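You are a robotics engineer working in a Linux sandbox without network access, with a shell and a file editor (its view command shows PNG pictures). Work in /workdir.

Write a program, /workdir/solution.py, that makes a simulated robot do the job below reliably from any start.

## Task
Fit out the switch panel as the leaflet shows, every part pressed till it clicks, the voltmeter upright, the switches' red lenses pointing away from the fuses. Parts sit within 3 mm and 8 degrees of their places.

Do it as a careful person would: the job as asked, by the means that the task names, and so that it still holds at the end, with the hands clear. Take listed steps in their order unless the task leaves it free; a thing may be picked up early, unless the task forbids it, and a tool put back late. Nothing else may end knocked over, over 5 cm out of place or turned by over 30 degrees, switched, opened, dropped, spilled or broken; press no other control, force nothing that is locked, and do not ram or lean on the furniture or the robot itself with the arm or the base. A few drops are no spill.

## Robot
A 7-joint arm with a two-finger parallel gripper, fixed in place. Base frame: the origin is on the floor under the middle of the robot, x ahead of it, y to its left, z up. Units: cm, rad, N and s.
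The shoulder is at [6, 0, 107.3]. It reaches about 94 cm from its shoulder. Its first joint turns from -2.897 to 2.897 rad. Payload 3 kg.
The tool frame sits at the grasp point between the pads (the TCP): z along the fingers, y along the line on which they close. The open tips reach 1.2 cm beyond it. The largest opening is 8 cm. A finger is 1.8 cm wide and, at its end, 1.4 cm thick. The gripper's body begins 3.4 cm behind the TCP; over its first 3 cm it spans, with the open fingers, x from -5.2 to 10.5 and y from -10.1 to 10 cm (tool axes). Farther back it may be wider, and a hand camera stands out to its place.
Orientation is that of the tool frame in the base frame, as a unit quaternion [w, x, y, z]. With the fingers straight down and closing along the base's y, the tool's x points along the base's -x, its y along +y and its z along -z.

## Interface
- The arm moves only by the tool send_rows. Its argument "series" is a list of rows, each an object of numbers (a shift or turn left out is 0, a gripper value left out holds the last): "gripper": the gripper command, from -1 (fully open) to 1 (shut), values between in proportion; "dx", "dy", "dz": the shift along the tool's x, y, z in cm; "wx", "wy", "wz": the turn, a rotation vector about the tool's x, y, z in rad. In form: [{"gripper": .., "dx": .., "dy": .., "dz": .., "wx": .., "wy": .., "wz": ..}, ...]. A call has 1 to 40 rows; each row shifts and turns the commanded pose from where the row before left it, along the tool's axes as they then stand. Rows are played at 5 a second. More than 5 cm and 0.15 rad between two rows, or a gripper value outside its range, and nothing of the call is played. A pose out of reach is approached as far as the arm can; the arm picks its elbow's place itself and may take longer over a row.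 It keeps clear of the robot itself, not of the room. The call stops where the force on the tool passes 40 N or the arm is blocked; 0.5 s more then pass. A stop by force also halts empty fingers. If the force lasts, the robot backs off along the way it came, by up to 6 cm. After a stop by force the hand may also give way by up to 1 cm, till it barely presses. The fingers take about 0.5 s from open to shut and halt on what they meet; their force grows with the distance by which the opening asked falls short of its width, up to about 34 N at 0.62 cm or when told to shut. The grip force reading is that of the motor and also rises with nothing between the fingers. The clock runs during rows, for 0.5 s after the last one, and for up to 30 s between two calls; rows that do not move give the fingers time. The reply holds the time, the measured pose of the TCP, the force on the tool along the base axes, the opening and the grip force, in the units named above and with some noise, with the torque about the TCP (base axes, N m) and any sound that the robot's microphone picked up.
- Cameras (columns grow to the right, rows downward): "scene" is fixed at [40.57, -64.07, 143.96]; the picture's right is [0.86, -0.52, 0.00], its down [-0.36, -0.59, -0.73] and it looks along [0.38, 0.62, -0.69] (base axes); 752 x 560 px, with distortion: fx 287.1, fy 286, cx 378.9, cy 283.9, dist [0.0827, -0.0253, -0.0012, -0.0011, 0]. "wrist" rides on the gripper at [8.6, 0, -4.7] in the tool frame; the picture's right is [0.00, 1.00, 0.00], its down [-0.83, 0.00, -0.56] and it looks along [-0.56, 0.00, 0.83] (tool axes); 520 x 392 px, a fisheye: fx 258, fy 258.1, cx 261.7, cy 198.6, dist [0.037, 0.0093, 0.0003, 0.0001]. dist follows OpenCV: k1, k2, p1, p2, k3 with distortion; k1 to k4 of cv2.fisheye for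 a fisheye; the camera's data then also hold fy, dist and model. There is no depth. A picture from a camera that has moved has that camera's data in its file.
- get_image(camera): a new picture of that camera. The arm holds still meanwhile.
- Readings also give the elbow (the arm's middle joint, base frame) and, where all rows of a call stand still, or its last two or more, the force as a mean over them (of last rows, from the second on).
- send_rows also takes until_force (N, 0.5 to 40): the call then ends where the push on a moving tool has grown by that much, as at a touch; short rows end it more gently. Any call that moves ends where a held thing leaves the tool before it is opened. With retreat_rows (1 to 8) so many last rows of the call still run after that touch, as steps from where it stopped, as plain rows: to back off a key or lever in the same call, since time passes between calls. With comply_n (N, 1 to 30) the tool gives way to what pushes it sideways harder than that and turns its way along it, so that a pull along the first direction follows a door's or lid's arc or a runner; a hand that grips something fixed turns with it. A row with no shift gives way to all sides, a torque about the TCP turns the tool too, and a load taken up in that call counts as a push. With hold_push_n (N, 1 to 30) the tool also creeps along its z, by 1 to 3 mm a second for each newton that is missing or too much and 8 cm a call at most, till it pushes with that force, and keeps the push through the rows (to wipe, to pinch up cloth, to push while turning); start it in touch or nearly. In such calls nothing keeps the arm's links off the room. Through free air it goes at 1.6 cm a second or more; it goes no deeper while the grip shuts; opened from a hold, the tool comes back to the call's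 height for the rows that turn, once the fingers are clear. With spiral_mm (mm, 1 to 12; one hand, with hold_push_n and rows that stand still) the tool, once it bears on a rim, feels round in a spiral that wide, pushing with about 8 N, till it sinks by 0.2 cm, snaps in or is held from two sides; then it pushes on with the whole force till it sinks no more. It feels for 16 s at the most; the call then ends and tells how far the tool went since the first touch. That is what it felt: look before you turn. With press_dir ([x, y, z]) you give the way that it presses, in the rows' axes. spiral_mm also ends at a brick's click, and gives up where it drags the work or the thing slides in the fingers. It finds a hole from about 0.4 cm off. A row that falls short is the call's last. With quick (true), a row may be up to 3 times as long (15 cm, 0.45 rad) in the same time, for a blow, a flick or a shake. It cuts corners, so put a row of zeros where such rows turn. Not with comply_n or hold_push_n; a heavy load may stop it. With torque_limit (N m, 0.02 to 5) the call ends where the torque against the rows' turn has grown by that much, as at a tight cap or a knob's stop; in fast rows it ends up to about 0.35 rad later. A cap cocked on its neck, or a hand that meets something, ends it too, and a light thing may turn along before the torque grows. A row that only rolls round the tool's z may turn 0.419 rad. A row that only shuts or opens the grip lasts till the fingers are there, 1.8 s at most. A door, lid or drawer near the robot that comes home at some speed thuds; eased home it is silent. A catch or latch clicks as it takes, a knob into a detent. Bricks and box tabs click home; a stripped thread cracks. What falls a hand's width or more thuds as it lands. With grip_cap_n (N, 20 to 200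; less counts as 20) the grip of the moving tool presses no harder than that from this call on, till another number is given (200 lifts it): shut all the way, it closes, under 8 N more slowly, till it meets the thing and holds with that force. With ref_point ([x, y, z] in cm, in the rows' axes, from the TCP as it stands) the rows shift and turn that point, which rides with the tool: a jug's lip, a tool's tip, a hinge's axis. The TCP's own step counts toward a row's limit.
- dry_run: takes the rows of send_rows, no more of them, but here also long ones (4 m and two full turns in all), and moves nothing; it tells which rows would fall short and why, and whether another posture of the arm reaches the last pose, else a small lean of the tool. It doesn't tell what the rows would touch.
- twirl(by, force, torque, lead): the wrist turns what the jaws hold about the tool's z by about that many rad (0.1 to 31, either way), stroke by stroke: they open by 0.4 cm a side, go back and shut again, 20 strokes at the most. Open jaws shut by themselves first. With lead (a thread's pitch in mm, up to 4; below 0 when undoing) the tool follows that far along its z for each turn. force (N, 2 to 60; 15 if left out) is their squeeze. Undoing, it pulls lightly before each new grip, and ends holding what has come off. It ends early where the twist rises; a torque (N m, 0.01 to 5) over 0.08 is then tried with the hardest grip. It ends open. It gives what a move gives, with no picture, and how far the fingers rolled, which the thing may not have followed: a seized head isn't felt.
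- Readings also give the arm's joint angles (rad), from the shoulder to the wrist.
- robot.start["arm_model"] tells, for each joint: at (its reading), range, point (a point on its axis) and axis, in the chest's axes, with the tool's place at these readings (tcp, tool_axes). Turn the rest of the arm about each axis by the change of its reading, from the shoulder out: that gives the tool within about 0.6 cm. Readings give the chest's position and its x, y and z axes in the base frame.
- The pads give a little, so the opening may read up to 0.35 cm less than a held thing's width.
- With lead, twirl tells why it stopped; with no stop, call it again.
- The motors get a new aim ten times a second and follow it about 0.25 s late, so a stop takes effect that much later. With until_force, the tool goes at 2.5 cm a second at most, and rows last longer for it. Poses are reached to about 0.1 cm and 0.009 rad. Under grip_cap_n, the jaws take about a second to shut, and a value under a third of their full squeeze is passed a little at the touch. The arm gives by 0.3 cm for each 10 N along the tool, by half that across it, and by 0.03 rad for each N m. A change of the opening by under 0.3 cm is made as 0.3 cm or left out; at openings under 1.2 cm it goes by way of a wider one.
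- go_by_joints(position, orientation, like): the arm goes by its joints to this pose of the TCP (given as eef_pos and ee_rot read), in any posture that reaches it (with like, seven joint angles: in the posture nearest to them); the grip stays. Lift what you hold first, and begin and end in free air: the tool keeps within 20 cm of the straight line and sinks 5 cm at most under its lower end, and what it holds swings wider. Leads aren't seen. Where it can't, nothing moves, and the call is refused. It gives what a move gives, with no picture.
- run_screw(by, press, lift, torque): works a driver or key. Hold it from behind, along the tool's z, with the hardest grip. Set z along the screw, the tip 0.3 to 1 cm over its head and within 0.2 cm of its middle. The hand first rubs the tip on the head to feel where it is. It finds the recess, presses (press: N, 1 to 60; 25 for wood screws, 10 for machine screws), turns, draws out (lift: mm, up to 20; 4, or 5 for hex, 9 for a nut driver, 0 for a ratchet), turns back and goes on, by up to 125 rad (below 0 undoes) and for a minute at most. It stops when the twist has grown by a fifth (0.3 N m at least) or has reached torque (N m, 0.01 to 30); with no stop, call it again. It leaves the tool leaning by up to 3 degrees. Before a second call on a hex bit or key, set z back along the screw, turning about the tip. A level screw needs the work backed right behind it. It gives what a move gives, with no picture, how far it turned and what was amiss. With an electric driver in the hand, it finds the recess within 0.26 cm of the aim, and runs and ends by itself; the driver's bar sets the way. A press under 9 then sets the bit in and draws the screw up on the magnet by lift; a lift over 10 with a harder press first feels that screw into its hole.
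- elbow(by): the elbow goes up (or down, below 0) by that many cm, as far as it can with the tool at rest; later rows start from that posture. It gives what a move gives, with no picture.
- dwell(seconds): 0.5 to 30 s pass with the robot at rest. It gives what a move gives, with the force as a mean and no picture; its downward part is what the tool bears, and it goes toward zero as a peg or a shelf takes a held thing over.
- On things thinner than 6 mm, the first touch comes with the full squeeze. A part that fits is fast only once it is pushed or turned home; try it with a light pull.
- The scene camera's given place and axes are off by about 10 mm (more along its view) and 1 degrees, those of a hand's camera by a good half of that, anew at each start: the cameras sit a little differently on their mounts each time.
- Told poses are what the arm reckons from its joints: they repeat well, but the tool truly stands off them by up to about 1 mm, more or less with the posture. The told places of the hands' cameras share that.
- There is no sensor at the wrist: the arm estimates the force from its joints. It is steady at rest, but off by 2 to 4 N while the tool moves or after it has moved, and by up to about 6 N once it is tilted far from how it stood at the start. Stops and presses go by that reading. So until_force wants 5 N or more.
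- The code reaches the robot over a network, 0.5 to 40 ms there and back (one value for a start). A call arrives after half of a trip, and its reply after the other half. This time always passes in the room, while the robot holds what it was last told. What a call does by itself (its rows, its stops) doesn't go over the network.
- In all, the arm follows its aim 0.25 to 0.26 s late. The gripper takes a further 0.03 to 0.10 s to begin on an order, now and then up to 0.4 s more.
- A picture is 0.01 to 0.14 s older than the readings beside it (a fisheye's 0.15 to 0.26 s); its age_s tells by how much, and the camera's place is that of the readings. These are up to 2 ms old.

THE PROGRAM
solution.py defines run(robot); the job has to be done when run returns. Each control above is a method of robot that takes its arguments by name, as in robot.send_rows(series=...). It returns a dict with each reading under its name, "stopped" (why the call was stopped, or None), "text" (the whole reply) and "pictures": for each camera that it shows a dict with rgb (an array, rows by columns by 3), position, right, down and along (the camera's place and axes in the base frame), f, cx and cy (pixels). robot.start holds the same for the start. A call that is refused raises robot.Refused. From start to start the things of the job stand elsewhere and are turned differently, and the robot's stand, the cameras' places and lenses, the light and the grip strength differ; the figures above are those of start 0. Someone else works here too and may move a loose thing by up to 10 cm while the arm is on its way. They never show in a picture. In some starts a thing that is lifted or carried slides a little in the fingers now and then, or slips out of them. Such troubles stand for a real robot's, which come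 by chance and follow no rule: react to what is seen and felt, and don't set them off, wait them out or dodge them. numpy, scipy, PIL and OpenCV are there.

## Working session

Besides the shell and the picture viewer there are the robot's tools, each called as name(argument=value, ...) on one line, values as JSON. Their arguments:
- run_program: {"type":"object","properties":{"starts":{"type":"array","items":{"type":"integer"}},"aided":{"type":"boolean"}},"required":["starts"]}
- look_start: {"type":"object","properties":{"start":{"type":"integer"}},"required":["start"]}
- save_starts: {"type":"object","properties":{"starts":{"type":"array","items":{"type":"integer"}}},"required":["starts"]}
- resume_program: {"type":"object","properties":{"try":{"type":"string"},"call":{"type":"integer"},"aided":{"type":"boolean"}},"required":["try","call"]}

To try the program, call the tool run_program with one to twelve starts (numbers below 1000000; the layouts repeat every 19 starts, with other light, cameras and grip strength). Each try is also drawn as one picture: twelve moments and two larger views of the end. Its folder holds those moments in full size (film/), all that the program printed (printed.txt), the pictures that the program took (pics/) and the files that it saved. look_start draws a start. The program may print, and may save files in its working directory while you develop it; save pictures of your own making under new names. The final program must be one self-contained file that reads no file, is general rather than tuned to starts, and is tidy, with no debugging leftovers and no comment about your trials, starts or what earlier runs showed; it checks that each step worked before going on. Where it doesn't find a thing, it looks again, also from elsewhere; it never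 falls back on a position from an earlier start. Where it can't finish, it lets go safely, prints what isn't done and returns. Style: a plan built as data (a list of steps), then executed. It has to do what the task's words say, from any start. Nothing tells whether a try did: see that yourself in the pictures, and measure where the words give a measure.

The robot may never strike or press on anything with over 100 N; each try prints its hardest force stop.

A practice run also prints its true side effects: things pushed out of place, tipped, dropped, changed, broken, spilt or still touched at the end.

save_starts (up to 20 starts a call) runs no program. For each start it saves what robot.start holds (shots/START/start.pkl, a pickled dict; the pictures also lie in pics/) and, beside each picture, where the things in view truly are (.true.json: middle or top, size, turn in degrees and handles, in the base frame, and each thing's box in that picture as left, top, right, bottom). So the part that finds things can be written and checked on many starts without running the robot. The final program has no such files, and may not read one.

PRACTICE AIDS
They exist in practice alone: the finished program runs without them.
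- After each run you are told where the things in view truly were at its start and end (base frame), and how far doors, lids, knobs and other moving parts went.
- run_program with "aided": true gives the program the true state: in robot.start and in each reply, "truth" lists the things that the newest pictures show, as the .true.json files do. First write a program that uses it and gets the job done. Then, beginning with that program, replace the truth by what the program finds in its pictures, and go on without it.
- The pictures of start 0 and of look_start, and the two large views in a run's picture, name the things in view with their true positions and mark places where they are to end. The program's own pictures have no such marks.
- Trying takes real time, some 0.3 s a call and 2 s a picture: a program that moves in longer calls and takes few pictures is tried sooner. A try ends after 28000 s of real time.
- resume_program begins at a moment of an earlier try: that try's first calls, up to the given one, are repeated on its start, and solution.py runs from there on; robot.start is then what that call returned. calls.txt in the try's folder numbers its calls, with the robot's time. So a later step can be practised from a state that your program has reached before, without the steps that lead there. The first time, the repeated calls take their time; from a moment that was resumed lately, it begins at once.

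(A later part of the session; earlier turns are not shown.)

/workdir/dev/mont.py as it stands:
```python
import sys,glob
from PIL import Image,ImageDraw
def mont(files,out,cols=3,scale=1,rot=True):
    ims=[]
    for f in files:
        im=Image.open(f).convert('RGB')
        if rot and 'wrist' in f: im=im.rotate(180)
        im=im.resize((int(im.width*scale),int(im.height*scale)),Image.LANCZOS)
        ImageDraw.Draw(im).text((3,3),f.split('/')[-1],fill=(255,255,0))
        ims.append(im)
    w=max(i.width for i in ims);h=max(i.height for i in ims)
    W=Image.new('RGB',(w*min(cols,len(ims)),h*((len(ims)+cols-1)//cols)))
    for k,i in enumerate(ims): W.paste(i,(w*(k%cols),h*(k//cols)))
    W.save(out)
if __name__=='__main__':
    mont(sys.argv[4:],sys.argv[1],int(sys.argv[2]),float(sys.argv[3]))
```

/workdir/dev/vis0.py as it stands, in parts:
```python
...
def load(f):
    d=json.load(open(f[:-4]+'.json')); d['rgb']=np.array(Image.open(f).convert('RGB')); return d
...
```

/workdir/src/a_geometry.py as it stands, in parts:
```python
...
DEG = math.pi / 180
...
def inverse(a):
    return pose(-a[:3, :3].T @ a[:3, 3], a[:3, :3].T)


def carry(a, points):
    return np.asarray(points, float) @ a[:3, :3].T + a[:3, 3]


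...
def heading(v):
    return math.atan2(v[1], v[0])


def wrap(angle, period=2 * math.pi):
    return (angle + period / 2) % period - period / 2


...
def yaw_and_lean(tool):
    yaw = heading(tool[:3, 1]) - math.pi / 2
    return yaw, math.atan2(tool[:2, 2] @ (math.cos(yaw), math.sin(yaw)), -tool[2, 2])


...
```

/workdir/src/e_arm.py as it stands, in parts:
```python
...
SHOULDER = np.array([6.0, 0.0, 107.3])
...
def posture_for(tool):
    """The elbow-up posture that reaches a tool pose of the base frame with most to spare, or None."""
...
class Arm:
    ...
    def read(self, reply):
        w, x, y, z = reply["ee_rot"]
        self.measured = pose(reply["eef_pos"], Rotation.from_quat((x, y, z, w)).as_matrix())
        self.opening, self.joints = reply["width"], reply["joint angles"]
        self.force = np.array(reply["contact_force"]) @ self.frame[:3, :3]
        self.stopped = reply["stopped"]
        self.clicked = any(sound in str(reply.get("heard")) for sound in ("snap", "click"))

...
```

View /tmp/m.png

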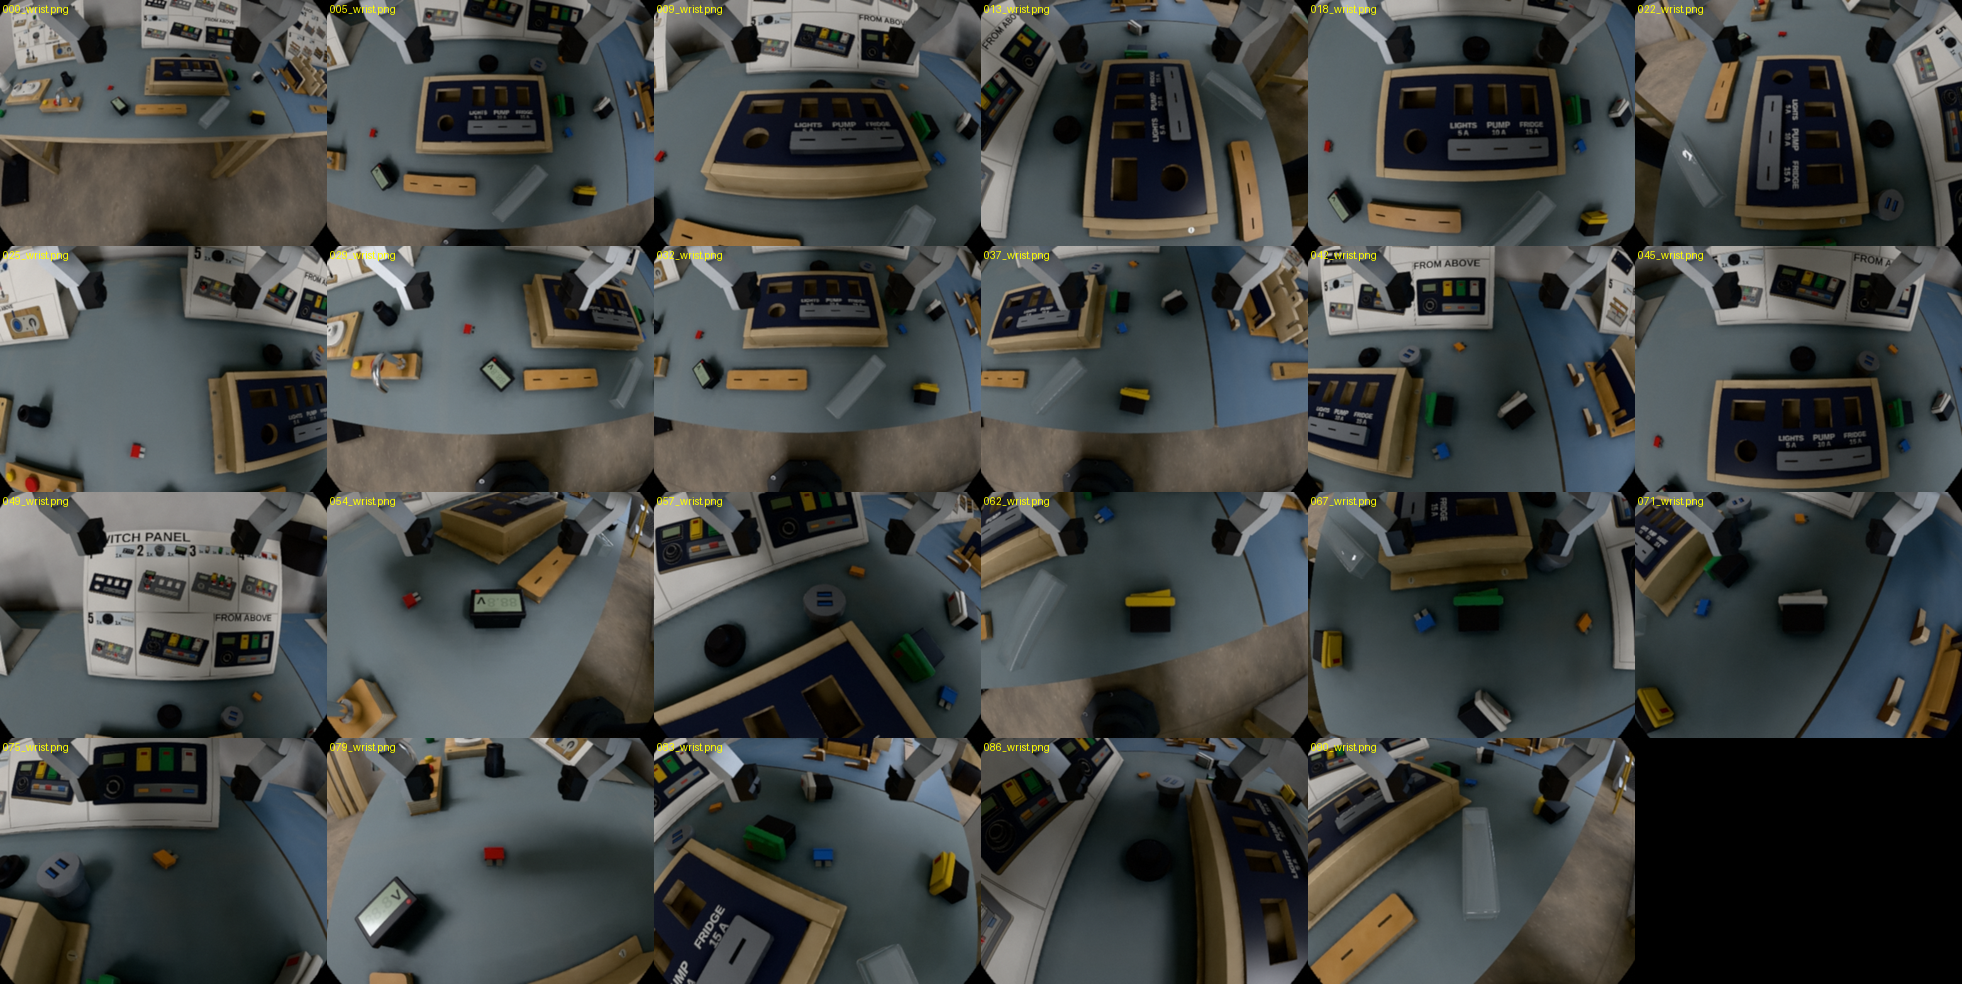

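run_program(starts=[1,2,3,5,6,7,8,9,10], aided=true)

```text
start 1: the program ran to its end; ended at 93 s after 76 calls; force stops 0; side effects: none; picture: runs/015_start1/film.png
truly, at the start (base frame, cm): battery voltmeter middle [29.6, 34.7, 75.4], turned 74.0 degrees; round charger middle [56.1, 48.0, 75.7], turned -14.0 degrees; yellow rocker switch middle [73.0, 19.9, 75.2], turned -106.0 degrees; green rocker switch middle [81.9, 21.4, 75.2], turned -144.0 degrees; white rocker switch middle [66.7, 3.2, 75.2], turned -65.0 degrees; orange blade fuse middle [49.0, 48.7, 74.3], turned -101.0 degrees; red blade fuse middle [43.3, 49.8, 74.3], turned -114.0 degrees; blue blade fuse middle [68.5, 37.7, 74.3], turned 144.0 degrees; clear fuse cover middle [56.2, 14.1, 75.2], turned -41.0 degrees; black dust cap middle [34.9, 46.1, 75.0], turned 25.0 degrees; switch panel fascia middle [56.6, 31.1, 78.2], turned -45.0 degrees
truly, at the end (base frame, cm): battery voltmeter middle [29.6, 34.7, 75.4], turned 74.0 degrees; round charger middle [56.1, 48.0, 75.7], turned -14.0 degrees; yellow rocker switch middle [73.0, 19.9, 75.2], turned -106.0 degrees; green rocker switch middle [81.9, 21.4, 75.2], turned -144.0 degrees; white rocker switch middle [66.7, 3.2, 75.2], turned -65.0 degrees; orange blade fuse middle [49.0, 48.7, 74.3], turned -101.0 degrees; red blade fuse middle [43.3, 49.8, 74.3], turned -114.0 degrees; blue blade fuse middle [68.5, 37.7, 74.3], turned 144.0 degrees; clear fuse cover middle [56.2, 14.1, 75.2], turned -41.0 degrees; black dust cap middle [34.9, 46.1, 75.0], turned 25.0 degrees; switch panel fascia middle [56.6, 31.1, 78.2], turned -45.0 degrees; walnut wedge middle [83.6, 2.3, 75.1], turned 45.0 degrees; walnut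 wedge middle [89.9, 8.6, 75.1], turned 45.0 degrees; black divider middle [90.9, 1.1, 77.6], turned 45.0 degrees; leaflet middle [74.7, 52.9, 87.3], turned -38.0 degrees; birch side panel middle [94.8, -2.8, 79.5], turned 45.0 degrees
scores 0.63 0.67 22

start 2: the program ran to its end; ended at 93 s after 76 calls; force stops 0; side effects: none; picture: runs/015_start2/film.png
truly, at the start (base frame, cm): battery voltmeter middle [68.3, 25.1, 75.4], turned -53.0 degrees; round charger middle [85.2, 3.8, 75.7], turned 140.0 degrees; yellow rocker switch middle [72.3, -25.1, 75.2], turned 103.0 degrees; green rocker switch middle [54.1, -0.7, 75.2], turned -86.0 degrees; white rocker switch middle [56.2, -22.6, 75.2], turned 30.0 degrees; orange blade fuse middle [83.8, -5.1, 74.3], turned 149.0 degrees; red blade fuse middle [70.6, 13.1, 74.3], turned -59.0 degrees; blue blade fuse middle [84.1, -18.5, 74.3], turned -93.0 degrees; clear fuse cover middle [57.5, -16.0, 75.2], turned 3.0 degrees; black dust cap middle [80.2, 16.9, 75.0], turned -153.0 degrees
truly, at the end (base frame, cm): battery voltmeter middle [68.3, 25.1, 75.4], turned -53.0 degrees; round charger middle [85.2, 3.8, 75.7], turned 140.0 degrees; yellow rocker switch middle [72.3, -25.1, 75.2], turned 103.0 degrees; green rocker switch middle [54.1, -0.7, 75.2], turned -86.0 degrees; white rocker switch middle [56.2, -22.6, 75.2], turned 30.0 degrees; orange blade fuse middle [83.8, -5.1, 74.3], turned 149.0 degrees; red blade fuse middle [70.6, 13.1, 74.3], turned -59.0 degrees; blue blade fuse middle [84.1, -18.5, 74.3], turned -93.0 degrees; clear fuse cover middle [57.5, -16.0, 75.2], turned 3.0 degrees; black dust cap middle [80.2, 16.9, 75.0], turned -153.0 degrees; switch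 panel fascia middle [72.0, -3.0, 78.2], turned -90.0 degrees; walnut wedge middle [70.7, -42.5, 75.1], turned 0.0 degrees; walnut wedge middle [79.7, -42.5, 75.1], turned 0.0 degrees; black divider middle [75.0, -48.5, 77.6], turned 0.0 degrees; birch side panel middle [75.0, -54.0, 79.5], turned 0.0 degrees
scores 0.62 0.58 22

start 3: the program ran to its end; ended at 100 s after 81 calls; force stops 0; side effects: none; picture: runs/015_start3/film.png
truly, at the start (base frame, cm): battery voltmeter middle [84.5, 13.4, 75.4], turned -137.0 degrees; round charger middle [89.5, 20.2, 75.7], turned 96.0 degrees; yellow rocker switch middle [59.9, -22.7, 75.2], turned -16.0 degrees; green rocker switch middle [77.6, -18.0, 75.2], turned -90.0 degrees; white rocker switch middle [72.3, -26.3, 75.2], turned -17.0 degrees; orange blade fuse middle [60.8, 20.1, 74.3], turned -39.0 degrees; red blade fuse middle [52.4, 13.8, 74.3], turned 70.0 degrees; blue blade fuse middle [83.0, -11.6, 74.3], turned -83.0 degrees; clear fuse cover middle [58.3, -10.2, 75.2], turned 107.0 degrees; black dust cap middle [69.9, 16.4, 75.0], turned 92.0 degrees; swivel spout middle [58.7, 32.5, 79.3], turned -90.0 degrees
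truly, at the end (base frame, cm): battery voltmeter middle [84.5, 13.4, 75.4], turned -137.0 degrees; round charger middle [89.5, 20.2, 75.7], turned 96.0 degrees; yellow rocker switch middle [59.9, -22.7, 75.2], turned -16.0 degrees; green rocker switch middle [77.6, -18.0, 75.2], turned -90.0 degrees; white rocker switch middle [72.3, -26.3, 75.2], turned -17.0 degrees; blue blade fuse middle [83.0, -11.6, 74.3], turned -83.0 degrees; clear fuse cover middle [58.3, -10.2, 75.2], turned 107.0 degrees; switch panel fascia middle [72.0, -3.0, 78.2], turned -90.0 degrees; walnut wedge middle [70.7, -42.5, 75.1], turned 0.0 degrees; walnut wedge middle [79.7, -42.5, 75.1], turned 0.0 degrees; leaflet middle [101.5, -8.7, 87.3], turned -86.0 degrees; black divider middle [75.0, -48.5, 77.6], turned 0.0 degrees
scores 0.62 0.64 22

start 5: the program ran to its end; ended at 105 s after 78 calls; force stops 0; side effects: none; picture: runs/015_start5/film.png
truly, at the start (base frame, cm): battery voltmeter middle [36.8, 62.2, 75.4], turned 39.0 degrees; round charger middle [18.3, 48.1, 75.7], turned 67.0 degrees; yellow rocker switch middle [49.3, 18.3, 75.2], turned 159.0 degrees; green rocker switch middle [61.2, 28.1, 75.2], turned 131.0 degrees; white rocker switch middle [67.0, 33.5, 75.2], turned -47.0 degrees; orange blade fuse middle [42.4, 72.1, 74.3], turned 117.0 degrees; red blade fuse middle [51.8, 53.6, 74.3], turned 179.0 degrees; blue blade fuse middle [57.1, 18.7, 74.3], turned 44.0 degrees; clear fuse cover middle [33.4, 29.0, 75.2], turned 127.0 degrees; black dust cap middle [28.3, 55.3, 75.0], turned 70.0 degrees; swivel spout middle [11.4, 57.4, 79.3], turned -45.0 degrees; red inlet valve middle [9.2, 62.9, 76.0], turned -45.0 degrees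; yellow outlet valve middle [5.6, 66.5, 76.0], turned -45.0 degrees; black riser middle [16.2, 71.4, 76.6], turned -45.0 degrees; switch panel fascia middle [45.9, 41.7, 78.2], turned -45.0 degrees
truly, at the end (base frame, cm): battery voltmeter middle [36.8, 62.2, 75.4], turned 39.0 degrees; round charger middle [18.3, 48.1, 75.7], turned 67.0 degrees; yellow rocker switch middle [49.3, 18.3, 75.2], turned 159.0 degrees; green rocker switch middle [61.2, 28.1, 75.2], turned 131.0 degrees; white rocker switch middle [67.0, 33.5, 75.2], turned -47.0 degrees; orange blade fuse middle [42.4, 72.1, 74.3], turned 117.0 degrees; red blade fuse middle [51.8, 53.6, 74.3], turned 179.0 degrees; blue blade fuse middle [57.1, 18.7, 74.3], turned 44.0 degrees; clear fuse cover middle [33.4, 29.0, 75.2], turned 127.0 degrees; black dust cap middle [28.3, 55.3, 75.0], turned 70.0 degrees; switch panel fascia middle [45.9, 41.7, 78.2], turned -45.0 degrees; swivel spout middle [11.4, 57.4, 79.3], turned -45.0 degrees; red inlet valve middle [9.2, 62.9, 76.0], turned -45.0 degrees; walnut wedge middle [73.0, 12.9, 75.1], turned 45.0 degrees
scores 0.62 0.68 22

start 6: the program ran to its end; ended at 95 s after 78 calls; force stops 0; side effects: none; picture: runs/015_start6/film.png
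truly, at the start (base frame, cm): battery voltmeter middle [3.9, 61.4, 75.4], turned 39.0 degrees; round charger middle [-3.6, 68.4, 75.7], turned -83.0 degrees; yellow rocker switch middle [27.0, 72.6, 75.2], turned 128.0 degrees; green rocker switch middle [46.9, 47.4, 75.2], turned 52.0 degrees; white rocker switch middle [44.4, 57.6, 75.2], turned -157.0 degrees; orange blade fuse middle [20.1, 74.2, 74.3], turned 93.0 degrees; red blade fuse middle [24.7, 50.3, 74.3], turned 177.0 degrees; blue blade fuse middle [2.1, 52.7, 74.3], turned 113.0 degrees; clear fuse cover middle [33.6, 45.6, 75.2], turned 12.0 degrees; black dust cap middle [-3.3, 53.2, 75.0], turned -78.0 degrees
truly, at the end (base frame, cm): battery voltmeter middle [3.9, 61.4, 75.4], turned 39.0 degrees; round charger middle [-3.6, 68.4, 75.7], turned -83.0 degrees; yellow rocker switch middle [27.0, 72.6, 75.2], turned 128.0 degrees; green rocker switch middle [46.9, 47.4, 75.2], turned 52.0 degrees; white rocker switch middle [44.4, 57.6, 75.2], turned -157.0 degrees; orange blade fuse middle [20.1, 74.2, 74.3], turned 93.0 degrees; red blade fuse middle [24.7, 50.3, 74.3], turned 177.0 degrees; blue blade fuse middle [2.1, 52.7, 74.3], turned 113.0 degrees; clear fuse cover middle [33.6, 45.6, 75.2], turned 12.0 degrees; black dust cap middle [-3.3, 53.2, 75.0], turned -78.0 degrees; switch panel fascia middle [23.0, 62.0, 78.2], turned 0.0 degrees; walnut wedge middle [62.5, 60.7, 75.1], turned 90.0 degrees; walnut wedge middle [62.5, 69.7, 75.1], turned 90.0 degrees; black divider middle [68.5, 65.0, 77.6], turned 90.0 degrees
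scores 0.63 0.65 22

start 7: the program ran to its end; ended at 96 s after 79 calls; force stops 0; side effects: none; picture: runs/015_start7/film.png
truly, at the start (base frame, cm): battery voltmeter middle [69.3, 20.7, 75.4], turned -18.0 degrees; round charger middle [59.6, 19.5, 75.7], turned 105.0 degrees; yellow rocker switch middle [62.5, -23.5, 75.2], turned 133.0 degrees; green rocker switch middle [69.6, -30.7, 75.2], turned 64.0 degrees; white rocker switch middle [69.9, -23.4, 75.2], turned -74.0 degrees; orange blade fuse middle [69.6, 15.2, 74.3], turned 83.0 degrees; red blade fuse middle [64.0, 3.5, 74.4], turned -91.0 degrees; blue blade fuse middle [75.8, 11.2, 74.5], turned -96.0 degrees; clear fuse cover middle [59.4, -11.5, 75.2], turned -103.0 degrees; black dust cap middle [53.7, 0.1, 75.0], turned 166.0 degrees; switch panel fascia middle [72.0, -3.0, 78.2], turned -90.0 degrees; swivel spout middle [58.7, 32.5, 79.3], turned -90.0 degrees
truly, at the end (base frame, cm): battery voltmeter middle [69.3, 20.7, 75.4], turned -18.0 degrees; round charger middle [59.6, 19.5, 75.7], turned 105.0 degrees; yellow rocker switch middle [62.5, -23.5, 75.2], turned 133.0 degrees; green rocker switch middle [69.6, -30.7, 75.2], turned 64.0 degrees; white rocker switch middle [76.4, -24.1, 75.2], turned -80.0 degrees; orange blade fuse middle [69.6, 15.2, 74.3], turned 83.0 degrees; red blade fuse middle [64.0, 3.5, 74.4], turned -91.0 degrees; blue blade fuse middle [75.8, 11.2, 74.5], turned -96.0 degrees; clear fuse cover middle [59.4, -11.5, 75.2], turned -103.0 degrees; black dust cap middle [53.7, 0.1, 75.0], turned 166.0 degrees; switch panel fascia middle [72.0, -3.0, 78.2], turned -90.0 degrees; leaflet middle [92.0, -4.8, 87.3], turned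 -89.0 degrees; swivel spout middle [58.7, 32.5, 79.3], turned -90.0 degrees
scores 0.48 0.64 22

start 8: the program ran to its end; ended at 96 s after 77 calls; force stops 0; side effects: none; picture: runs/015_start8/film.png
truly, at the start (base frame, cm): battery voltmeter middle [4.7, 78.4, 75.4], turned -76.0 degrees; round charger middle [26.2, 45.9, 75.7], turned 94.0 degrees; yellow rocker switch middle [45.2, 39.6, 75.2], turned -135.0 degrees; green rocker switch middle [48.2, 46.2, 75.2], turned -68.0 degrees; white rocker switch middle [40.4, 28.9, 75.2], turned 1.0 degrees; orange blade fuse middle [31.3, 72.8, 74.3], turned -166.0 degrees; red blade fuse middle [44.9, 55.4, 74.3], turned -65.0 degrees; blue blade fuse middle [6.2, 61.0, 74.3], turned -175.0 degrees; clear fuse cover middle [31.3, 35.7, 75.2], turned 124.0 degrees; black dust cap middle [17.4, 74.2, 75.0], turned -64.0 degrees; walnut wedge middle [58.8, 27.0, 75.1], turned 45.0 degrees; black divider middle [66.1, 25.8, 77.6], turned 45.0 degrees; switch panel fascia middle [31.8, 55.9, 78.2], turned -45.0 degrees; walnut wedge middle [65.2, 33.4, 75.1], turned 45.0 degrees; birch side panel middle [70.0, 21.9, 79.5], turned 45.0 degrees
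truly, at the end (base frame, cm): battery voltmeter middle [4.7, 78.4, 75.4], turned -76.0 degrees; round charger middle [26.2, 45.9, 75.7], turned 94.0 degrees; yellow rocker switch middle [45.2, 39.6, 75.2], turned -135.0 degrees; green rocker switch middle [48.2, 46.2, 75.2], turned -68.0 degrees; white rocker switch middle [40.4, 28.9, 75.2], turned 1.0 degrees; orange blade fuse middle [31.3, 72.8, 74.3], turned -166.0 degrees; red blade fuse middle [44.9, 55.4, 74.3], turned -65.0 degrees; blue blade fuse middle [6.2, 61.0, 74.3], turned -175.0 degrees; clear fuse cover middle [31.3, 35.7, 75.2], turned 124.0 degrees; black dust cap middle [17.4, 74.2, 75.0], turned -64.0 degrees; switch panel fascia middle [31.8, 55.9, 78.2], turned -45.0 degrees; walnut wedge middle [65.2, 33.4, 75.1], turned 45.0 degrees; black divider middle [66.1, 25.8, 77.6], turned 45.0 degrees; birch side panel middle [70.0, 21.9, 79.5], turned 45.0 degrees
scores 0.60 0.69 22

start 9: the program ran to its end; ended at 96 s after 75 calls; force stops 0; side effects: none; picture: runs/015_start9/film.png
truly, at the start (base frame, cm): battery voltmeter middle [67.6, 20.0, 75.4], turned -8.0 degrees; round charger middle [86.7, -11.3, 75.7], turned -152.0 degrees; yellow rocker switch middle [59.4, -15.7, 75.2], turned -76.0 degrees; green rocker switch middle [71.3, -34.0, 75.2], turned -30.0 degrees; white rocker switch middle [81.2, -27.6, 75.2], turned 151.0 degrees; orange blade fuse middle [66.6, -28.6, 74.3], turned -175.0 degrees; red blade fuse middle [56.6, -10.0, 74.3], turned -158.0 degrees; blue blade fuse middle [76.5, 14.1, 74.3], turned 78.0 degrees; clear fuse cover middle [60.7, -38.1, 75.2], turned 130.0 degrees; black dust cap middle [84.1, 2.6, 75.0], turned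 55.0 degrees
truly, at the end (base frame, cm): round charger middle [86.7, -11.3, 75.7], turned -152.0 degrees; yellow rocker switch middle [59.4, -15.7, 75.2], turned -76.0 degrees; green rocker switch middle [71.3, -34.0, 75.2], turned -30.0 degrees; white rocker switch middle [81.2, -27.6, 75.2], turned 151.0 degrees; orange blade fuse middle [66.6, -28.6, 74.3], turned -175.0 degrees; red blade fuse middle [56.6, -10.0, 74.3], turned -158.0 degrees; clear fuse cover middle [60.7, -38.1, 75.2], turned 130.0 degrees; black dust cap middle [84.1, 2.6, 75.0], turned 55.0 degrees; walnut wedge middle [70.7, -47.5, 75.1], turned 0.0 degrees; black divider middle [75.0, -53.5, 77.6], turned 0.0 degrees; walnut wedge middle [79.7, -47.5, 75.1], turned 0.0 degrees; birch side panel middle [75.0, -59.0, 79.5], turned 0.0 degrees; birch side panel middle [75.0, -64.5, 79.5], turned 0.0 degrees; switch panel fascia middle [72.0, -8.0, 78.2], turned -90.0 degrees
scores 0.62 0.63 22

start 10: the program ran to its end; ended at 99 s after 78 calls; force stops 0; side effects: none; picture: runs/015_start10/film.png
truly, at the start (base frame, cm): battery voltmeter middle [22.1, 49.9, 75.4], turned -166.0 degrees; round charger middle [39.3, 64.8, 75.7], turned 114.0 degrees; yellow rocker switch middle [54.8, 50.2, 75.2], turned -47.0 degrees; green rocker switch middle [74.5, 36.4, 75.2], turned 93.0 degrees; white rocker switch middle [66.7, 24.1, 75.2], turned -1.0 degrees; orange blade fuse middle [17.4, 53.5, 74.3], turned 173.0 degrees; red blade fuse middle [39.8, 58.2, 74.3], turned 7.0 degrees; blue blade fuse middle [55.3, 24.2, 74.3], turned 60.0 degrees; clear fuse cover middle [29.8, 56.4, 75.2], turned 174.0 degrees; black dust cap middle [19.9, 62.0, 75.0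], turned 28.0 degrees; swivel spout middle [11.5, 57.4, 79.3], turned -45.0 degrees; red inlet valve middle [9.2, 62.9, 76.0], turned -45.0 degrees; yellow outlet valve middle [5.7, 66.5, 76.0], turned -45.0 degrees; black riser middle [16.3, 71.4, 76.6], turned -45.0 degrees
truly, at the end (base frame, cm): battery voltmeter middle [22.1, 49.9, 75.4], turned -166.0 degrees; round charger middle [39.3, 64.8, 75.7], turned 114.0 degrees; yellow rocker switch middle [54.8, 50.2, 75.2], turned -47.0 degrees; green rocker switch middle [74.5, 36.4, 75.2], turned 93.0 degrees; white rocker switch middle [66.7, 24.1, 75.2], turned -1.0 degrees; orange blade fuse middle [17.4, 53.5, 74.3], turned 173.0 degrees; red blade fuse middle [39.8, 58.2, 74.3], turned 7.0 degrees; blue blade fuse middle [55.3, 24.2, 74.3], turned 60.0 degrees; clear fuse cover middle [29.8, 56.4, 75.2], turned 174.0 degrees; black dust cap middle [19.9, 62.0, 75.0], turned 28.0 degrees; swivel spout middle [11.5, 57.4, 79.3], turned -45.0 degrees; black riser middle [16.3, 71.4, 76.6], turned -45.0 degrees; red inlet valve middle [9.2, 62.9, 76.0], turned -45.0 degrees; switch panel fascia middle [46.0, 41.7, 78.2], turned -45.0 degrees; yellow outlet valve middle [5.7, 66.5, 76.0], turned -45.0 degrees; leaflet middle [59.8, 68.3, 87.3], turned -51.0 degrees
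scores 0.59 0.60 22
```

run_program(starts=[11,12,13,14,15,16,17,18], aided=true)

```text
start 11: the program ran to its end; ended at 93 s after 78 calls; force stops 0; side effects: none; picture: runs/016_start11/film.png
truly, at the start (base frame, cm): battery voltmeter middle [81.4, 18.6, 75.4], turned -43.0 degrees; round charger middle [79.1, 30.9, 75.7], turned 132.0 degrees; yellow rocker switch middle [80.9, -15.4, 75.2], turned -81.0 degrees; green rocker switch middle [58.5, -12.9, 75.2], turned -78.0 degrees; white rocker switch middle [85.9, -6.2, 75.2], turned -54.0 degrees; orange blade fuse middle [58.4, -3.1, 74.3], turned 116.0 degrees; red blade fuse middle [63.7, 22.1, 74.3], turned -46.0 degrees; blue blade fuse middle [59.9, 28.3, 74.3], turned 0.0 degrees; clear fuse cover middle [55.4, -24.8, 75.2], turned 111.0 degrees; black dust cap middle [53.1, 15.4, 75.0], turned 33.0 degrees; swivel spout middle [58.7, 37.5, 79.3], turned -90.0 degrees; red inlet valve middle [61.0, 43.0, 76.0], turned -90.0 degrees; yellow outlet valve middle [61.0, 48.0, 76.0], turned -90.0 degrees
truly, at the end (base frame, cm): battery voltmeter middle [81.4, 18.6, 75.4], turned -43.0 degrees; round charger middle [79.1, 30.9, 75.7], turned 132.0 degrees; yellow rocker switch middle [80.9, -15.4, 75.2], turned -81.0 degrees; green rocker switch middle [58.5, -12.9, 75.2], turned -78.0 degrees; white rocker switch middle [85.9, -6.2, 75.2], turned -54.0 degrees; orange blade fuse middle [58.4, -3.1, 74.3], turned 116.0 degrees; red blade fuse middle [63.7, 22.1, 74.3], turned -46.0 degrees; blue blade fuse middle [59.9, 28.3, 74.3], turned 0.0 degrees; clear fuse cover middle [55.4, -24.8, 75.2], turned 111.0 degrees; black dust cap middle [53.1, 15.4, 75.0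], turned 33.0 degrees; walnut wedge middle [70.7, -37.5, 75.1], turned 0.0 degrees; black divider middle [75.0, -43.5, 77.6], turned 0.0 degrees; walnut wedge middle [79.7, -37.5, 75.1], turned 0.0 degrees; switch panel fascia middle [72.0, 2.0, 78.2], turned -90.0 degrees; birch side panel middle [75.0, -49.0, 79.5], turned 0.0 degrees; oak guard rail middle [59.5, -58.0, 74.4], turned -90.0 degrees
scores 0.49 0.71 22

start 12: the program ran to its end; ended at 96 s after 75 calls; force stops 0; side effects: none; picture: runs/016_start12/film.png
truly, at the start (base frame, cm): battery voltmeter middle [34.5, 60.2, 75.4], turned -23.0 degrees; round charger middle [28.2, 67.6, 75.7], turned 106.0 degrees; yellow rocker switch middle [41.6, 19.9, 75.2], turned -109.0 degrees; green rocker switch middle [58.1, 45.7, 75.2], turned 133.0 degrees; white rocker switch middle [58.0, 26.0, 75.2], turned -128.0 degrees; orange blade fuse middle [55.5, 17.5, 74.3], turned -170.0 degrees; red blade fuse middle [25.8, 35.5, 74.3], turned 77.0 degrees; blue blade fuse middle [38.4, 67.7, 74.3], turned 148.0 degrees; clear fuse cover middle [44.7, 24.8, 75.2], turned -39.0 degrees; black dust cap middle [30.8, 30.6, 75.0], turned 2.0 degrees; swivel spout middle [11.5, 57.4, 79.3], turned -45.0 degrees; switch panel fascia middle [46.0, 41.7, 78.2], turned -45.0 degrees; red inlet valve middle [9.2, 62.9, 76.0], turned -45.0 degrees; black riser middle [16.3, 71.4, 76.6], turned -45.0 degrees
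truly, at the end (base frame, cm): battery voltmeter middle [34.5, 60.2, 75.4], turned -23.0 degrees; round charger middle [28.2, 67.6, 75.7], turned 106.0 degrees; yellow rocker switch middle [41.6, 19.9, 75.2], turned -109.0 degrees; green rocker switch middle [58.1, 45.7, 75.2], turned 133.0 degrees; white rocker switch middle [58.0, 26.0, 75.2], turned -128.0 degrees; orange blade fuse middle [55.5, 17.5, 74.3], turned -170.0 degrees; red blade fuse middle [25.8, 35.5, 74.3], turned 77.0 degrees; blue blade fuse middle [38.4, 67.7, 74.3], turned 148.0 degrees; clear fuse cover middle [44.7, 24.8, 75.2], turned -39.0 degrees; black dust cap middle [30.8, 30.6, 75.0], turned 2.0 degrees; switch panel fascia middle [46.0, 41.7, 78.2], turned -45.0 degrees; walnut wedge middle [73.0, 12.9, 75.1], turned 45.0 degrees; walnut wedge middle [79.3, 19.2, 75.1], turned 45.0 degrees; black divider middle [80.3, 11.7, 77.6], turned 45.0 degrees; leaflet middle [58.8, 66.9, 87.3], turned -48.0 degrees; birch side panel middle [84.1, 7.8, 79.5], turned 45.0 degrees
scores 0.65 0.67 22

start 13: the program ran to its end; ended at 93 s after 79 calls; force stops 0; side effects: none; picture: runs/016_start13/film.png
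truly, at the start (base frame, cm): battery voltmeter middle [41.4, 26.6, 75.4], turned -57.0 degrees; round charger middle [30.1, 41.7, 75.7], turned -177.0 degrees; yellow rocker switch middle [71.7, 23.2, 75.2], turned 107.0 degrees; green rocker switch middle [53.6, 26.3, 75.2], turned -98.0 degrees; white rocker switch middle [80.9, 33.6, 75.2], turned 137.0 degrees; orange blade fuse middle [37.0, 46.2, 74.3], turned -112.0 degrees; red blade fuse middle [36.1, 33.1, 74.3], turned -82.0 degrees; blue blade fuse middle [68.8, 41.8, 74.3], turned -81.0 degrees; clear fuse cover middle [58.9, 14.7, 75.2], turned -70.0 degrees; black dust cap middle [30.3, 58.5, 75.0], turned -64.0 degrees; swivel spout middle [22.1, 53.9, 79.3], turned -45.0 degrees; red inlet valve middle [19.8, 59.4, 76.0], turned -45.0 degrees; yellow outlet valve middle [16.3, 62.9, 76.0], turned -45.0 degrees; switch panel fascia middle [56.6, 38.2, 78.2], turned -45.0 degrees; black riser middle [26.9, 67.9, 76.6], turned -45.0 degrees
truly, at the end (base frame, cm): battery voltmeter middle [41.4, 26.6, 75.4], turned -57.0 degrees; round charger middle [30.1, 41.7, 75.7], turned -177.0 degrees; yellow rocker switch middle [71.7, 23.2, 75.2], turned 107.0 degrees; green rocker switch middle [53.6, 26.3, 75.2], turned -98.0 degrees; white rocker switch middle [84.2, 37.7, 75.2], turned 140.0 degrees; orange blade fuse middle [37.0, 46.2, 74.3], turned -112.0 degrees; red blade fuse middle [36.1, 33.1, 74.3], turned -82.0 degrees; blue blade fuse middle [68.8, 41.8, 74.3], turned -81.0 degrees; clear fuse cover middle [58.9, 14.7, 75.2], turned -70.0 degrees; black dust cap middle [30.3, 58.5, 75.0], turned -64.0 degrees; switch panel fascia middle [56.6, 38.2, 78.2], turned -45.0 degrees; walnut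 wedge middle [83.6, 9.3, 75.1], turned 45.0 degrees; walnut wedge middle [89.9, 15.7, 75.1], turned 45.0 degrees; black divider middle [90.9, 8.1, 77.6], turned 45.0 degrees; birch side panel middle [94.8, 4.2, 79.5], turned 45.0 degrees; birch side panel middle [98.6, 0.4, 79.5], turned 45.0 degrees
scores 0.56 0.69 22

start 14: the program ran to its end; ended at 94 s after 78 calls; force stops 0; side effects: none; picture: runs/016_start14/film.png
truly, at the start (base frame, cm): battery voltmeter middle [2.2, 57.6, 75.4], turned 12.0 degrees; round charger middle [-7.6, 58.5, 75.7], turned -8.0 degrees; yellow rocker switch middle [49.6, 58.4, 75.2], turned 100.0 degrees; green rocker switch middle [41.9, 53.8, 75.2], turned -24.0 degrees; white rocker switch middle [40.8, 46.4, 75.2], turned -4.0 degrees; orange blade fuse middle [33.3, 43.7, 74.3], turned 134.0 degrees; red blade fuse middle [11.8, 42.4, 74.3], turned 128.0 degrees; blue blade fuse middle [16.0, 72.8, 74.3], turned 95.0 degrees; clear fuse cover middle [25.8, 72.6, 75.2], turned 15.0 degrees; black dust cap middle [1.3, 49.1, 75.0], turned -151.0 degrees; swivel spout middle [-12.5, 48.7, 79.3], turned 0.0 degrees; switch panel fascia middle [23.0, 62.0, 78.2], turned 0.0 degrees; red inlet valve middle [-18.0, 51.0, 76.0], turned 0.0 degrees
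truly, at the end (base frame, cm): battery voltmeter middle [2.2, 57.6, 75.4], turned 12.0 degrees; round charger middle [-7.6, 58.5, 75.7], turned -8.0 degrees; yellow rocker switch middle [49.6, 58.4, 75.2], turned 100.0 degrees; green rocker switch middle [41.9, 53.8, 75.2], turned -24.0 degrees; white rocker switch middle [40.8, 46.4, 75.2], turned -4.0 degrees; orange blade fuse middle [33.3, 43.7, 74.3], turned 134.0 degrees; red blade fuse middle [11.8, 42.4, 74.3], turned 128.0 degrees; blue blade fuse middle [16.0, 72.8, 74.3], turned 95.0 degrees; clear fuse cover middle [25.8, 72.6, 75.2], turned 15.0 degrees; black dust cap middle [1.3, 49.1, 75.0], turned -151.0 degrees; switch panel fascia middle [23.0, 62.0, 78.2], turned 0.0 degrees; leaflet middle [13.3, 90.0, 87.3], turned 3.0 degrees; walnut wedge middle [62.5, 69.7, 75.1], turned 90.0 degrees; walnut wedge middle [62.5, 60.7, 75.1], turned 90.0 degrees; black divider middle [68.5, 65.0, 77.6], turned 90.0 degrees; swivel spout middle [-12.5, 48.7, 79.3], turned 0.0 degrees
scores 0.58 0.62 22

start 15: the program ran to its end; ended at 93 s after 77 calls; force stops 0; side effects: none; picture: runs/016_start15/film.png
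truly, at the start (base frame, cm): battery voltmeter middle [82.7, 9.0, 75.4], turned 34.0 degrees; round charger middle [65.9, 12.7, 75.7], turned 36.0 degrees; yellow rocker switch middle [84.7, -29.2, 75.2], turned 27.0 degrees; green rocker switch middle [53.4, -11.4, 75.2], turned -153.0 degrees; white rocker switch middle [61.0, -35.5, 75.2], turned -148.0 degrees; orange blade fuse middle [71.4, -34.8, 74.3], turned 55.0 degrees; red blade fuse middle [82.4, -22.4, 74.3], turned 131.0 degrees; blue blade fuse middle [53.7, 2.6, 74.3], turned 149.0 degrees; clear fuse cover middle [61.0, -18.0, 75.2], turned -87.0 degrees; black dust cap middle [57.0, 12.4, 75.0], turned -106.0 degrees; swivel spout middle [58.7, 27.5, 79.3], turned -90.0 degrees; red inlet valve middle [61.0, 33.0, 76.0], turned -90.0 degrees; yellow outlet valve middle [61.0, 38.0, 76.0], turned -90.0 degrees; black riser middle [72.0, 34.0, 76.6], turned -90.0 degrees
truly, at the end (base frame, cm): yellow rocker switch middle [84.7, -29.2, 75.2], turned 27.0 degrees; green rocker switch middle [53.4, -11.4, 75.2], turned -153.0 degrees; white rocker switch middle [61.0, -35.5, 75.2], turned -148.0 degrees; orange blade fuse middle [71.4, -34.8, 74.3], turned 55.0 degrees; red blade fuse middle [82.4, -22.4, 74.3], turned 131.0 degrees; blue blade fuse middle [53.7, 2.6, 74.3], turned 149.0 degrees; clear fuse cover middle [61.0, -18.0, 75.2], turned -87.0 degrees; switch panel fascia middle [72.0, -8.0, 78.2], turned -90.0 degrees; walnut wedge middle [70.7, -47.5, 75.1], turned 0.0 degrees; walnut wedge middle [79.7, -47.5, 75.1], turned 0.0 degrees; black divider middle [75.0, -53.5, 77.6], turned 0.0 degrees; leaflet middle [102.2, -5.5, 87.3], turned -93.0 degrees; birch side panel middle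 [75.0, -59.0, 79.5], turned 0.0 degrees
scores 0.62 0.61 22

start 16: the program ran to its end; ended at 93 s after 72 calls; force stops 0; side effects: none; picture: runs/016_start16/film.png
truly, at the start (base frame, cm): battery voltmeter middle [29.0, 45.3, 75.4], turned -59.0 degrees; round charger middle [34.1, 64.8, 75.7], turned -126.0 degrees; yellow rocker switch middle [54.0, 20.5, 75.2], turned 6.0 degrees; green rocker switch middle [60.1, 34.1, 75.2], turned -166.0 degrees; white rocker switch middle [71.9, 53.1, 75.2], turned -13.0 degrees; orange blade fuse middle [19.2, 50.4, 74.3], turned 124.0 degrees; red blade fuse middle [32.9, 28.7, 74.3], turned 56.0 degrees; blue blade fuse middle [26.6, 56.3, 74.3], turned 32.0 degrees; clear fuse cover middle [41.2, 29.9, 75.2], turned 134.0 degrees; black dust cap middle [22.7, 72.1, 75.0], turned -92.0 degrees; switch panel fascia middle [42.4, 45.3, 78.2], turned -45.0 degrees
truly, at the end (base frame, cm): battery voltmeter middle [29.0, 45.3, 75.4], turned -59.0 degrees; round charger middle [34.1, 64.8, 75.7], turned -126.0 degrees; yellow rocker switch middle [54.0, 20.5, 75.2], turned 6.0 degrees; green rocker switch middle [60.1, 34.1, 75.2], turned -166.0 degrees; white rocker switch middle [71.9, 53.1, 75.2], turned -13.0 degrees; orange blade fuse middle [19.2, 50.4, 74.3], turned 124.0 degrees; red blade fuse middle [32.9, 28.7, 74.3], turned 56.0 degrees; blue blade fuse middle [26.6, 56.3, 74.3], turned 32.0 degrees; clear fuse cover middle [41.2, 29.9, 75.2], turned 134.0 degrees; black dust cap middle [22.7, 72.1, 75.0], turned -92.0 degrees; switch panel fascia middle [42.4, 45.3, 78.2], turned -45.0 degrees; walnut wedge middle [69.4, 16.4, 75.1], turned 45.0 degrees; walnut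 wedge middle [75.8, 22.8, 75.1], turned 45.0 degrees; black divider middle [76.7, 15.2, 77.6], turned 45.0 degrees; leaflet middle [52.0, 71.7, 87.3], turned -51.0 degrees; birch side panel middle [80.6, 11.3, 79.5], turned 45.0 degrees
green rocker the arm was stopped on its way: stopped in row 5: the arm was blocked; the commanded pose is now the measured one
white rocker no view
scores 0.54 0.66 21

start 17: the program ran to its end; ended at 94 s after 77 calls; force stops 0; side effects: none; picture: runs/016_start17/film.png
truly, at the start (base frame, cm): battery voltmeter middle [28.8, 56.3, 75.4], turned 1.0 degrees; round charger middle [36.4, 25.2, 75.7], turned 73.0 degrees; yellow rocker switch middle [69.2, 35.7, 75.2], turned -128.0 degrees; green rocker switch middle [76.5, 28.1, 75.2], turned 47.0 degrees; white rocker switch middle [49.5, 15.4, 75.2], turned -26.0 degrees; orange blade fuse middle [20.4, 46.4, 74.3], turned 111.0 degrees; red blade fuse middle [43.9, 21.2, 74.3], turned -43.0 degrees; blue blade fuse middle [45.3, 26.0, 74.3], turned 74.0 degrees; clear fuse cover middle [64.7, 16.5, 75.2], turned -97.0 degrees; black dust cap middle [27.4, 44.1, 75.0], turned 92.0 degrees; swivel spout middle [15.0, 53.9, 79.3], turned -45.0 degrees; red inlet valve middle [12.7, 59.4, 76.0], turned -45.0 degrees; yellow outlet valve middle [9.2, 62.9, 76.0], turned -45.0 degrees; black riser middle [19.8, 67.9, 76.6], turned -45.0 degrees
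truly, at the end (base frame, cm): battery voltmeter middle [28.8, 56.3, 75.4], turned 1.0 degrees; round charger middle [36.4, 25.2, 75.7], turned 73.0 degrees; yellow rocker switch middle [69.2, 35.7, 75.2], turned -128.0 degrees; green rocker switch middle [76.5, 28.1, 75.2], turned 47.0 degrees; white rocker switch middle [49.5, 15.4, 75.2], turned -26.0 degrees; orange blade fuse middle [20.4, 46.4, 74.3], turned 111.0 degrees; red blade fuse middle [43.9, 21.2, 74.3], turned -43.0 degrees; blue blade fuse middle [45.3, 26.0, 74.3], turned 74.0 degrees; clear fuse cover middle [64.7, 16.5, 75.2], turned -97.0 degrees; black dust cap middle [27.4, 44.1, 75.0], turned 92.0 degrees; walnut wedge middle [76.5, 9.3, 75.1], turned 45.0 degrees; walnut wedge middle [82.9, 15.7, 75.1], turned 45.0 degrees; black divider middle [83.8, 8.1, 77.6], turned 45.0 degrees; birch side panel middle [87.7, 4.2, 79.5], turned 45.0 degrees; switch panel fascia middle [49.5, 38.2, 78.2], turned -45.0 degrees; birch side panel middle [91.6, 0.4, 79.5], turned 45.0 degrees
scores 0.66 0.73 22

start 18: the program ran to its end; ended at 95 s after 78 calls; force stops 0; side effects: none; picture: runs/016_start18/film.png
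truly, at the start (base frame, cm): battery voltmeter middle [37.7, 59.6, 75.4], turned 41.0 degrees; round charger middle [61.8, 50.8, 75.7], turned -73.0 degrees; yellow rocker switch middle [48.1, 27.1, 75.2], turned -9.0 degrees; green rocker switch middle [61.6, 16.7, 75.2], turned 63.0 degrees; white rocker switch middle [56.6, 21.5, 75.2], turned 150.0 degrees; orange blade fuse middle [71.7, 42.7, 74.3], turned -143.0 degrees; red blade fuse middle [52.6, 62.2, 74.3], turned -72.0 degrees; blue blade fuse middle [27.3, 41.3, 74.3], turned -73.0 degrees; clear fuse cover middle [66.8, 29.7, 75.2], turned 41.0 degrees; black dust cap middle [36.7, 31.0, 75.0], turned 122.0 degrees; switch panel fascia middle [53.0, 41.7, 78.2], turned -45.0 degrees
truly, at the end (base frame, cm): battery voltmeter middle [37.7, 59.6, 75.4], turned 41.0 degrees; round charger middle [61.8, 50.8, 75.7], turned -73.0 degrees; yellow rocker switch middle [48.1, 27.1, 75.2], turned -9.0 degrees; green rocker switch middle [61.6, 16.7, 75.2], turned 63.0 degrees; white rocker switch middle [56.6, 21.5, 75.2], turned 150.0 degrees; orange blade fuse middle [71.7, 42.7, 74.3], turned -143.0 degrees; red blade fuse middle [52.6, 62.2, 74.3], turned -72.0 degrees; blue blade fuse middle [27.3, 41.3, 74.3], turned -73.0 degrees; clear fuse cover middle [66.8, 29.7, 75.2], turned 41.0 degrees; black dust cap middle [36.7, 31.0, 75.0], turned 122.0 degrees; switch panel fascia middle [53.0, 41.7, 78.2], turned -45.0 degrees; walnut wedge middle [80.0, 12.9, 75.1], turned 45.0 degrees; walnut wedge middle [86.4, 19.3, 75.1], turned 45.0 degrees; black divider middle [87.3, 11.7, 77.6], turned 45.0 degrees; leaflet middle [72.0, 61.5, 87.3], turned -43.0 degrees; birch side panel middle [91.2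, 7.8, 79.5], turned 45.0 degrees
scores 0.58 0.65 22
```

```bash
cd /workdir; cat >> dev/lib.py <<'EOF'
def dataset(s):
    d=glob.glob(f'/workdir/runs/01[456]_start{s}')[0]
    log=pickle.load(open(d+'/log.pkl','rb'))
    for e,f in zip(log,sorted(glob.glob(d+'/pics/*wrist.png'))[1:]): e['file']=f
    return log
EOF
cat > /tmp/t.py <<'EOF'
exec(open('/workdir/dev/lib.py').read())
L=dataset(16);F=L[0]['frame']
for e in L[12:18]:
    T=inverse(F)@e['measured']; print(e['tag'],T[:3,3],np.array(yaw_and_lean(T))/DEG,e['joints'],posture_for(e['measured']).joints if posture_for(e['measured']) else None)
for s in range(19):
    L=dataset(s);F=L[0]['frame']
    t=[t for e in L for t in e['truth'] if t['name']=='leaflet']
    print(s,[(carry(inverse(F),x['centre']).round(1).tolist(),round(wrap(x['yaw']*DEG-heading(F[:2,0]))/DEG),x['size'],x['foot_top_z']) for x in t[:1]], carry(inverse(F),SHOULDER).round(1))
print({t['name'] for s in range(19) for e in dataset(s) for t in e['truth']})
EOF
python3 /tmp/t.py
```

```text
voltmeter [ -9.604 -10.545   9.96 ] [76.742 -0.171] [1.096, 0.291, 0.007, 2.379, -0.005, 0.475, 0.572] [ 1.12   0.292 -0.016  2.38   0.007  0.475  0.562]
charger [-20.574   6.93   10.14 ] [10.253 -0.58 ] [1.297, 0.773, -0.159, 1.536, 0.161, 0.845, 1.7] [ 1.501  0.818 -0.415  1.525  0.405  0.883  1.567]
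yellow rocker [27.981 -6.317  8.8  ] [ 51.617 -29.112] [0.476, 0.656, -0.15, 1.735, 0.213, 1.264, 0.12] [ 0.377  0.651 -0.035  1.737  0.144  1.254  0.167]
green rocker [21.84   5.605  8.93 ] [ 59.792 -29.065] [0.545, 0.956, -0.068, 1.178, 0.175, 1.503, 0.195] [0.471 0.957 0.047 1.179 0.089 1.498 0.238]
orange blade [-20.075 -13.945   8.88 ] [79.969 -0.033] [1.196, 0.349, 0.112, 2.33, -0.087, 0.468, 0.784] [ 1.286  0.347  0.029  2.329 -0.024  0.467  0.741]
red blade [  4.751 -18.943   8.72 ] [12.283 -0.043] [1.014, 0.11, -0.175, 2.74, 0.059, 0.298, 1.37] [ 0.781  0.108  0.041  2.74  -0.015  0.298  1.424]
0 [([4.3, 29.4, 13.3], -2, [42.0, 19.3, 26.5], [74.0, 100.5])] [ -8.6 -66.1  33.3]
1 [([-2.0, 28.3, 13.3], 6, [42.0, 19.3, 26.5], [74.0, 100.5])] [-14.7 -57.5  33.3]
2 [([-4.7, 28.7, 13.3], -3, [42.0, 19.3, 26.5], [74.0, 100.5])] [ -3.6 -65.7  33.3]
3 [([6.5, 30.1, 13.3], 2, [42.0, 19.3, 26.5], [74.0, 100.5])] [ -5.5 -65.   33.3]
4 [([-15.6, 27.4, 13.3], 2, [42.0, 19.3, 26.5], [74.0, 100.5])] [ 21.6 -56.8  33.3]
5 [([4.6, 30.1, 13.3], 15, [42.0, 19.3, 26.5], [74.0, 100.5])] [  2.1 -58.2  33.3]
6 [([0.9, 29.7, 13.3], -6, [42.0, 19.3, 26.5], [74.0, 100.5])] [-19.2 -61.8  33.3]
7 [([1.2, 18.9, 13.3], 1, [42.0, 19.3, 26.5], [74.0, 100.5])] [ -3.6 -67.1  33.3]
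8 [([-13.6, 28.1, 13.3], 3, [42.0, 19.3, 26.5], [74.0, 100.5])] [ 21.8 -57.   33.3]
9 [([-3.8, 30.1, 13.3], -3, [42.0, 19.3, 26.5], [74.0, 100.5])] [-10.4 -65.1  33.3]
10 [([-8.7, 28.9, 13.3], -7, [42.0, 19.3, 26.5], [74.0, 100.5])] [  0.1 -57.6  33.3]
11 [([5.3, 29.0, 13.3], -5, [42.0, 19.3, 26.5], [74.0, 100.5])] [ -0.6 -65.8  33.3]
12 [([-7.7, 27.5, 13.3], -4, [42.0, 19.3, 26.5], [74.0, 100.5])] [  0.8 -57.3  33.3]
13 [([-13.6, 25.1, 13.3], -3, [42.0, 19.3, 26.5], [74.0, 100.5])] [-10.1 -62.   33.3]
14 [([-10.0, 28.0, 13.3], 3, [42.0, 19.3, 26.5], [74.0, 100.5])] [-17.3 -62.   33.3]
15 [([-1.2, 30.5, 13.3], -5, [42.0, 19.3, 26.5], [74.0, 100.5])] [-10.1 -65.4  33.3]
16 [([-12.6, 24.7, 13.3], -5, [42.0, 19.3, 26.5], [74.0, 100.5])] [  7.  -58.2  33.3]
17 [([-1.1, 27.2, 13.3], 4, [42.0, 19.3, 26.5], [74.0, 100.5])] [ -3.2 -57.9  33.3]
18 [([0.3, 27.4, 13.3], 1, [42.0, 19.3, 26.5], [74.0, 100.5])] [ -4.5 -62.7  33.3]
{'green rocker switch', 'switch panel fascia', 'white rocker switch', 'leaflet', 'black divider', 'battery voltmeter', 'orange blade fuse', 'swivel spout', 'black riser', 'birch side panel', 'oak guard rail', 'red blade fuse', 'yellow outlet valve', 'blue blade fuse', 'clear fuse cover', 'round charger', 'walnut wedge', 'yellow rocker switch', 'red inlet valve', 'black dust cap'}
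```

```bash
cd /workdir; python3 dev/mont.py /tmp/m.png 4 0.9 $(ls runs/016_start16/pics/*wrist.png | sed -n '11p;13p;16,17p') $(ls runs/015_start7/pics/*wrist.png | sed -n '7p;11,13p')  $(ls runs/015_start5/pics/*wrist.png | sed -n '7p;11,13p'); sed -n 55,68p runs/016_start16/calls.txt
```

```text
55 67.5 s get_image
56 70.9 s send_rows
57 71.8 s send_rows
58 72.8 s send_rows
59 72.8 s get_image
60 75.6 s send_rows
61 76.5 s send_rows
62 77.4 s send_rows
63 77.5 s get_image
64 82.6 s send_rows
65 83.6 s send_rows
66 83.6 s get_image
67 88.0 s send_rows
68 88.9 s send_rows
```

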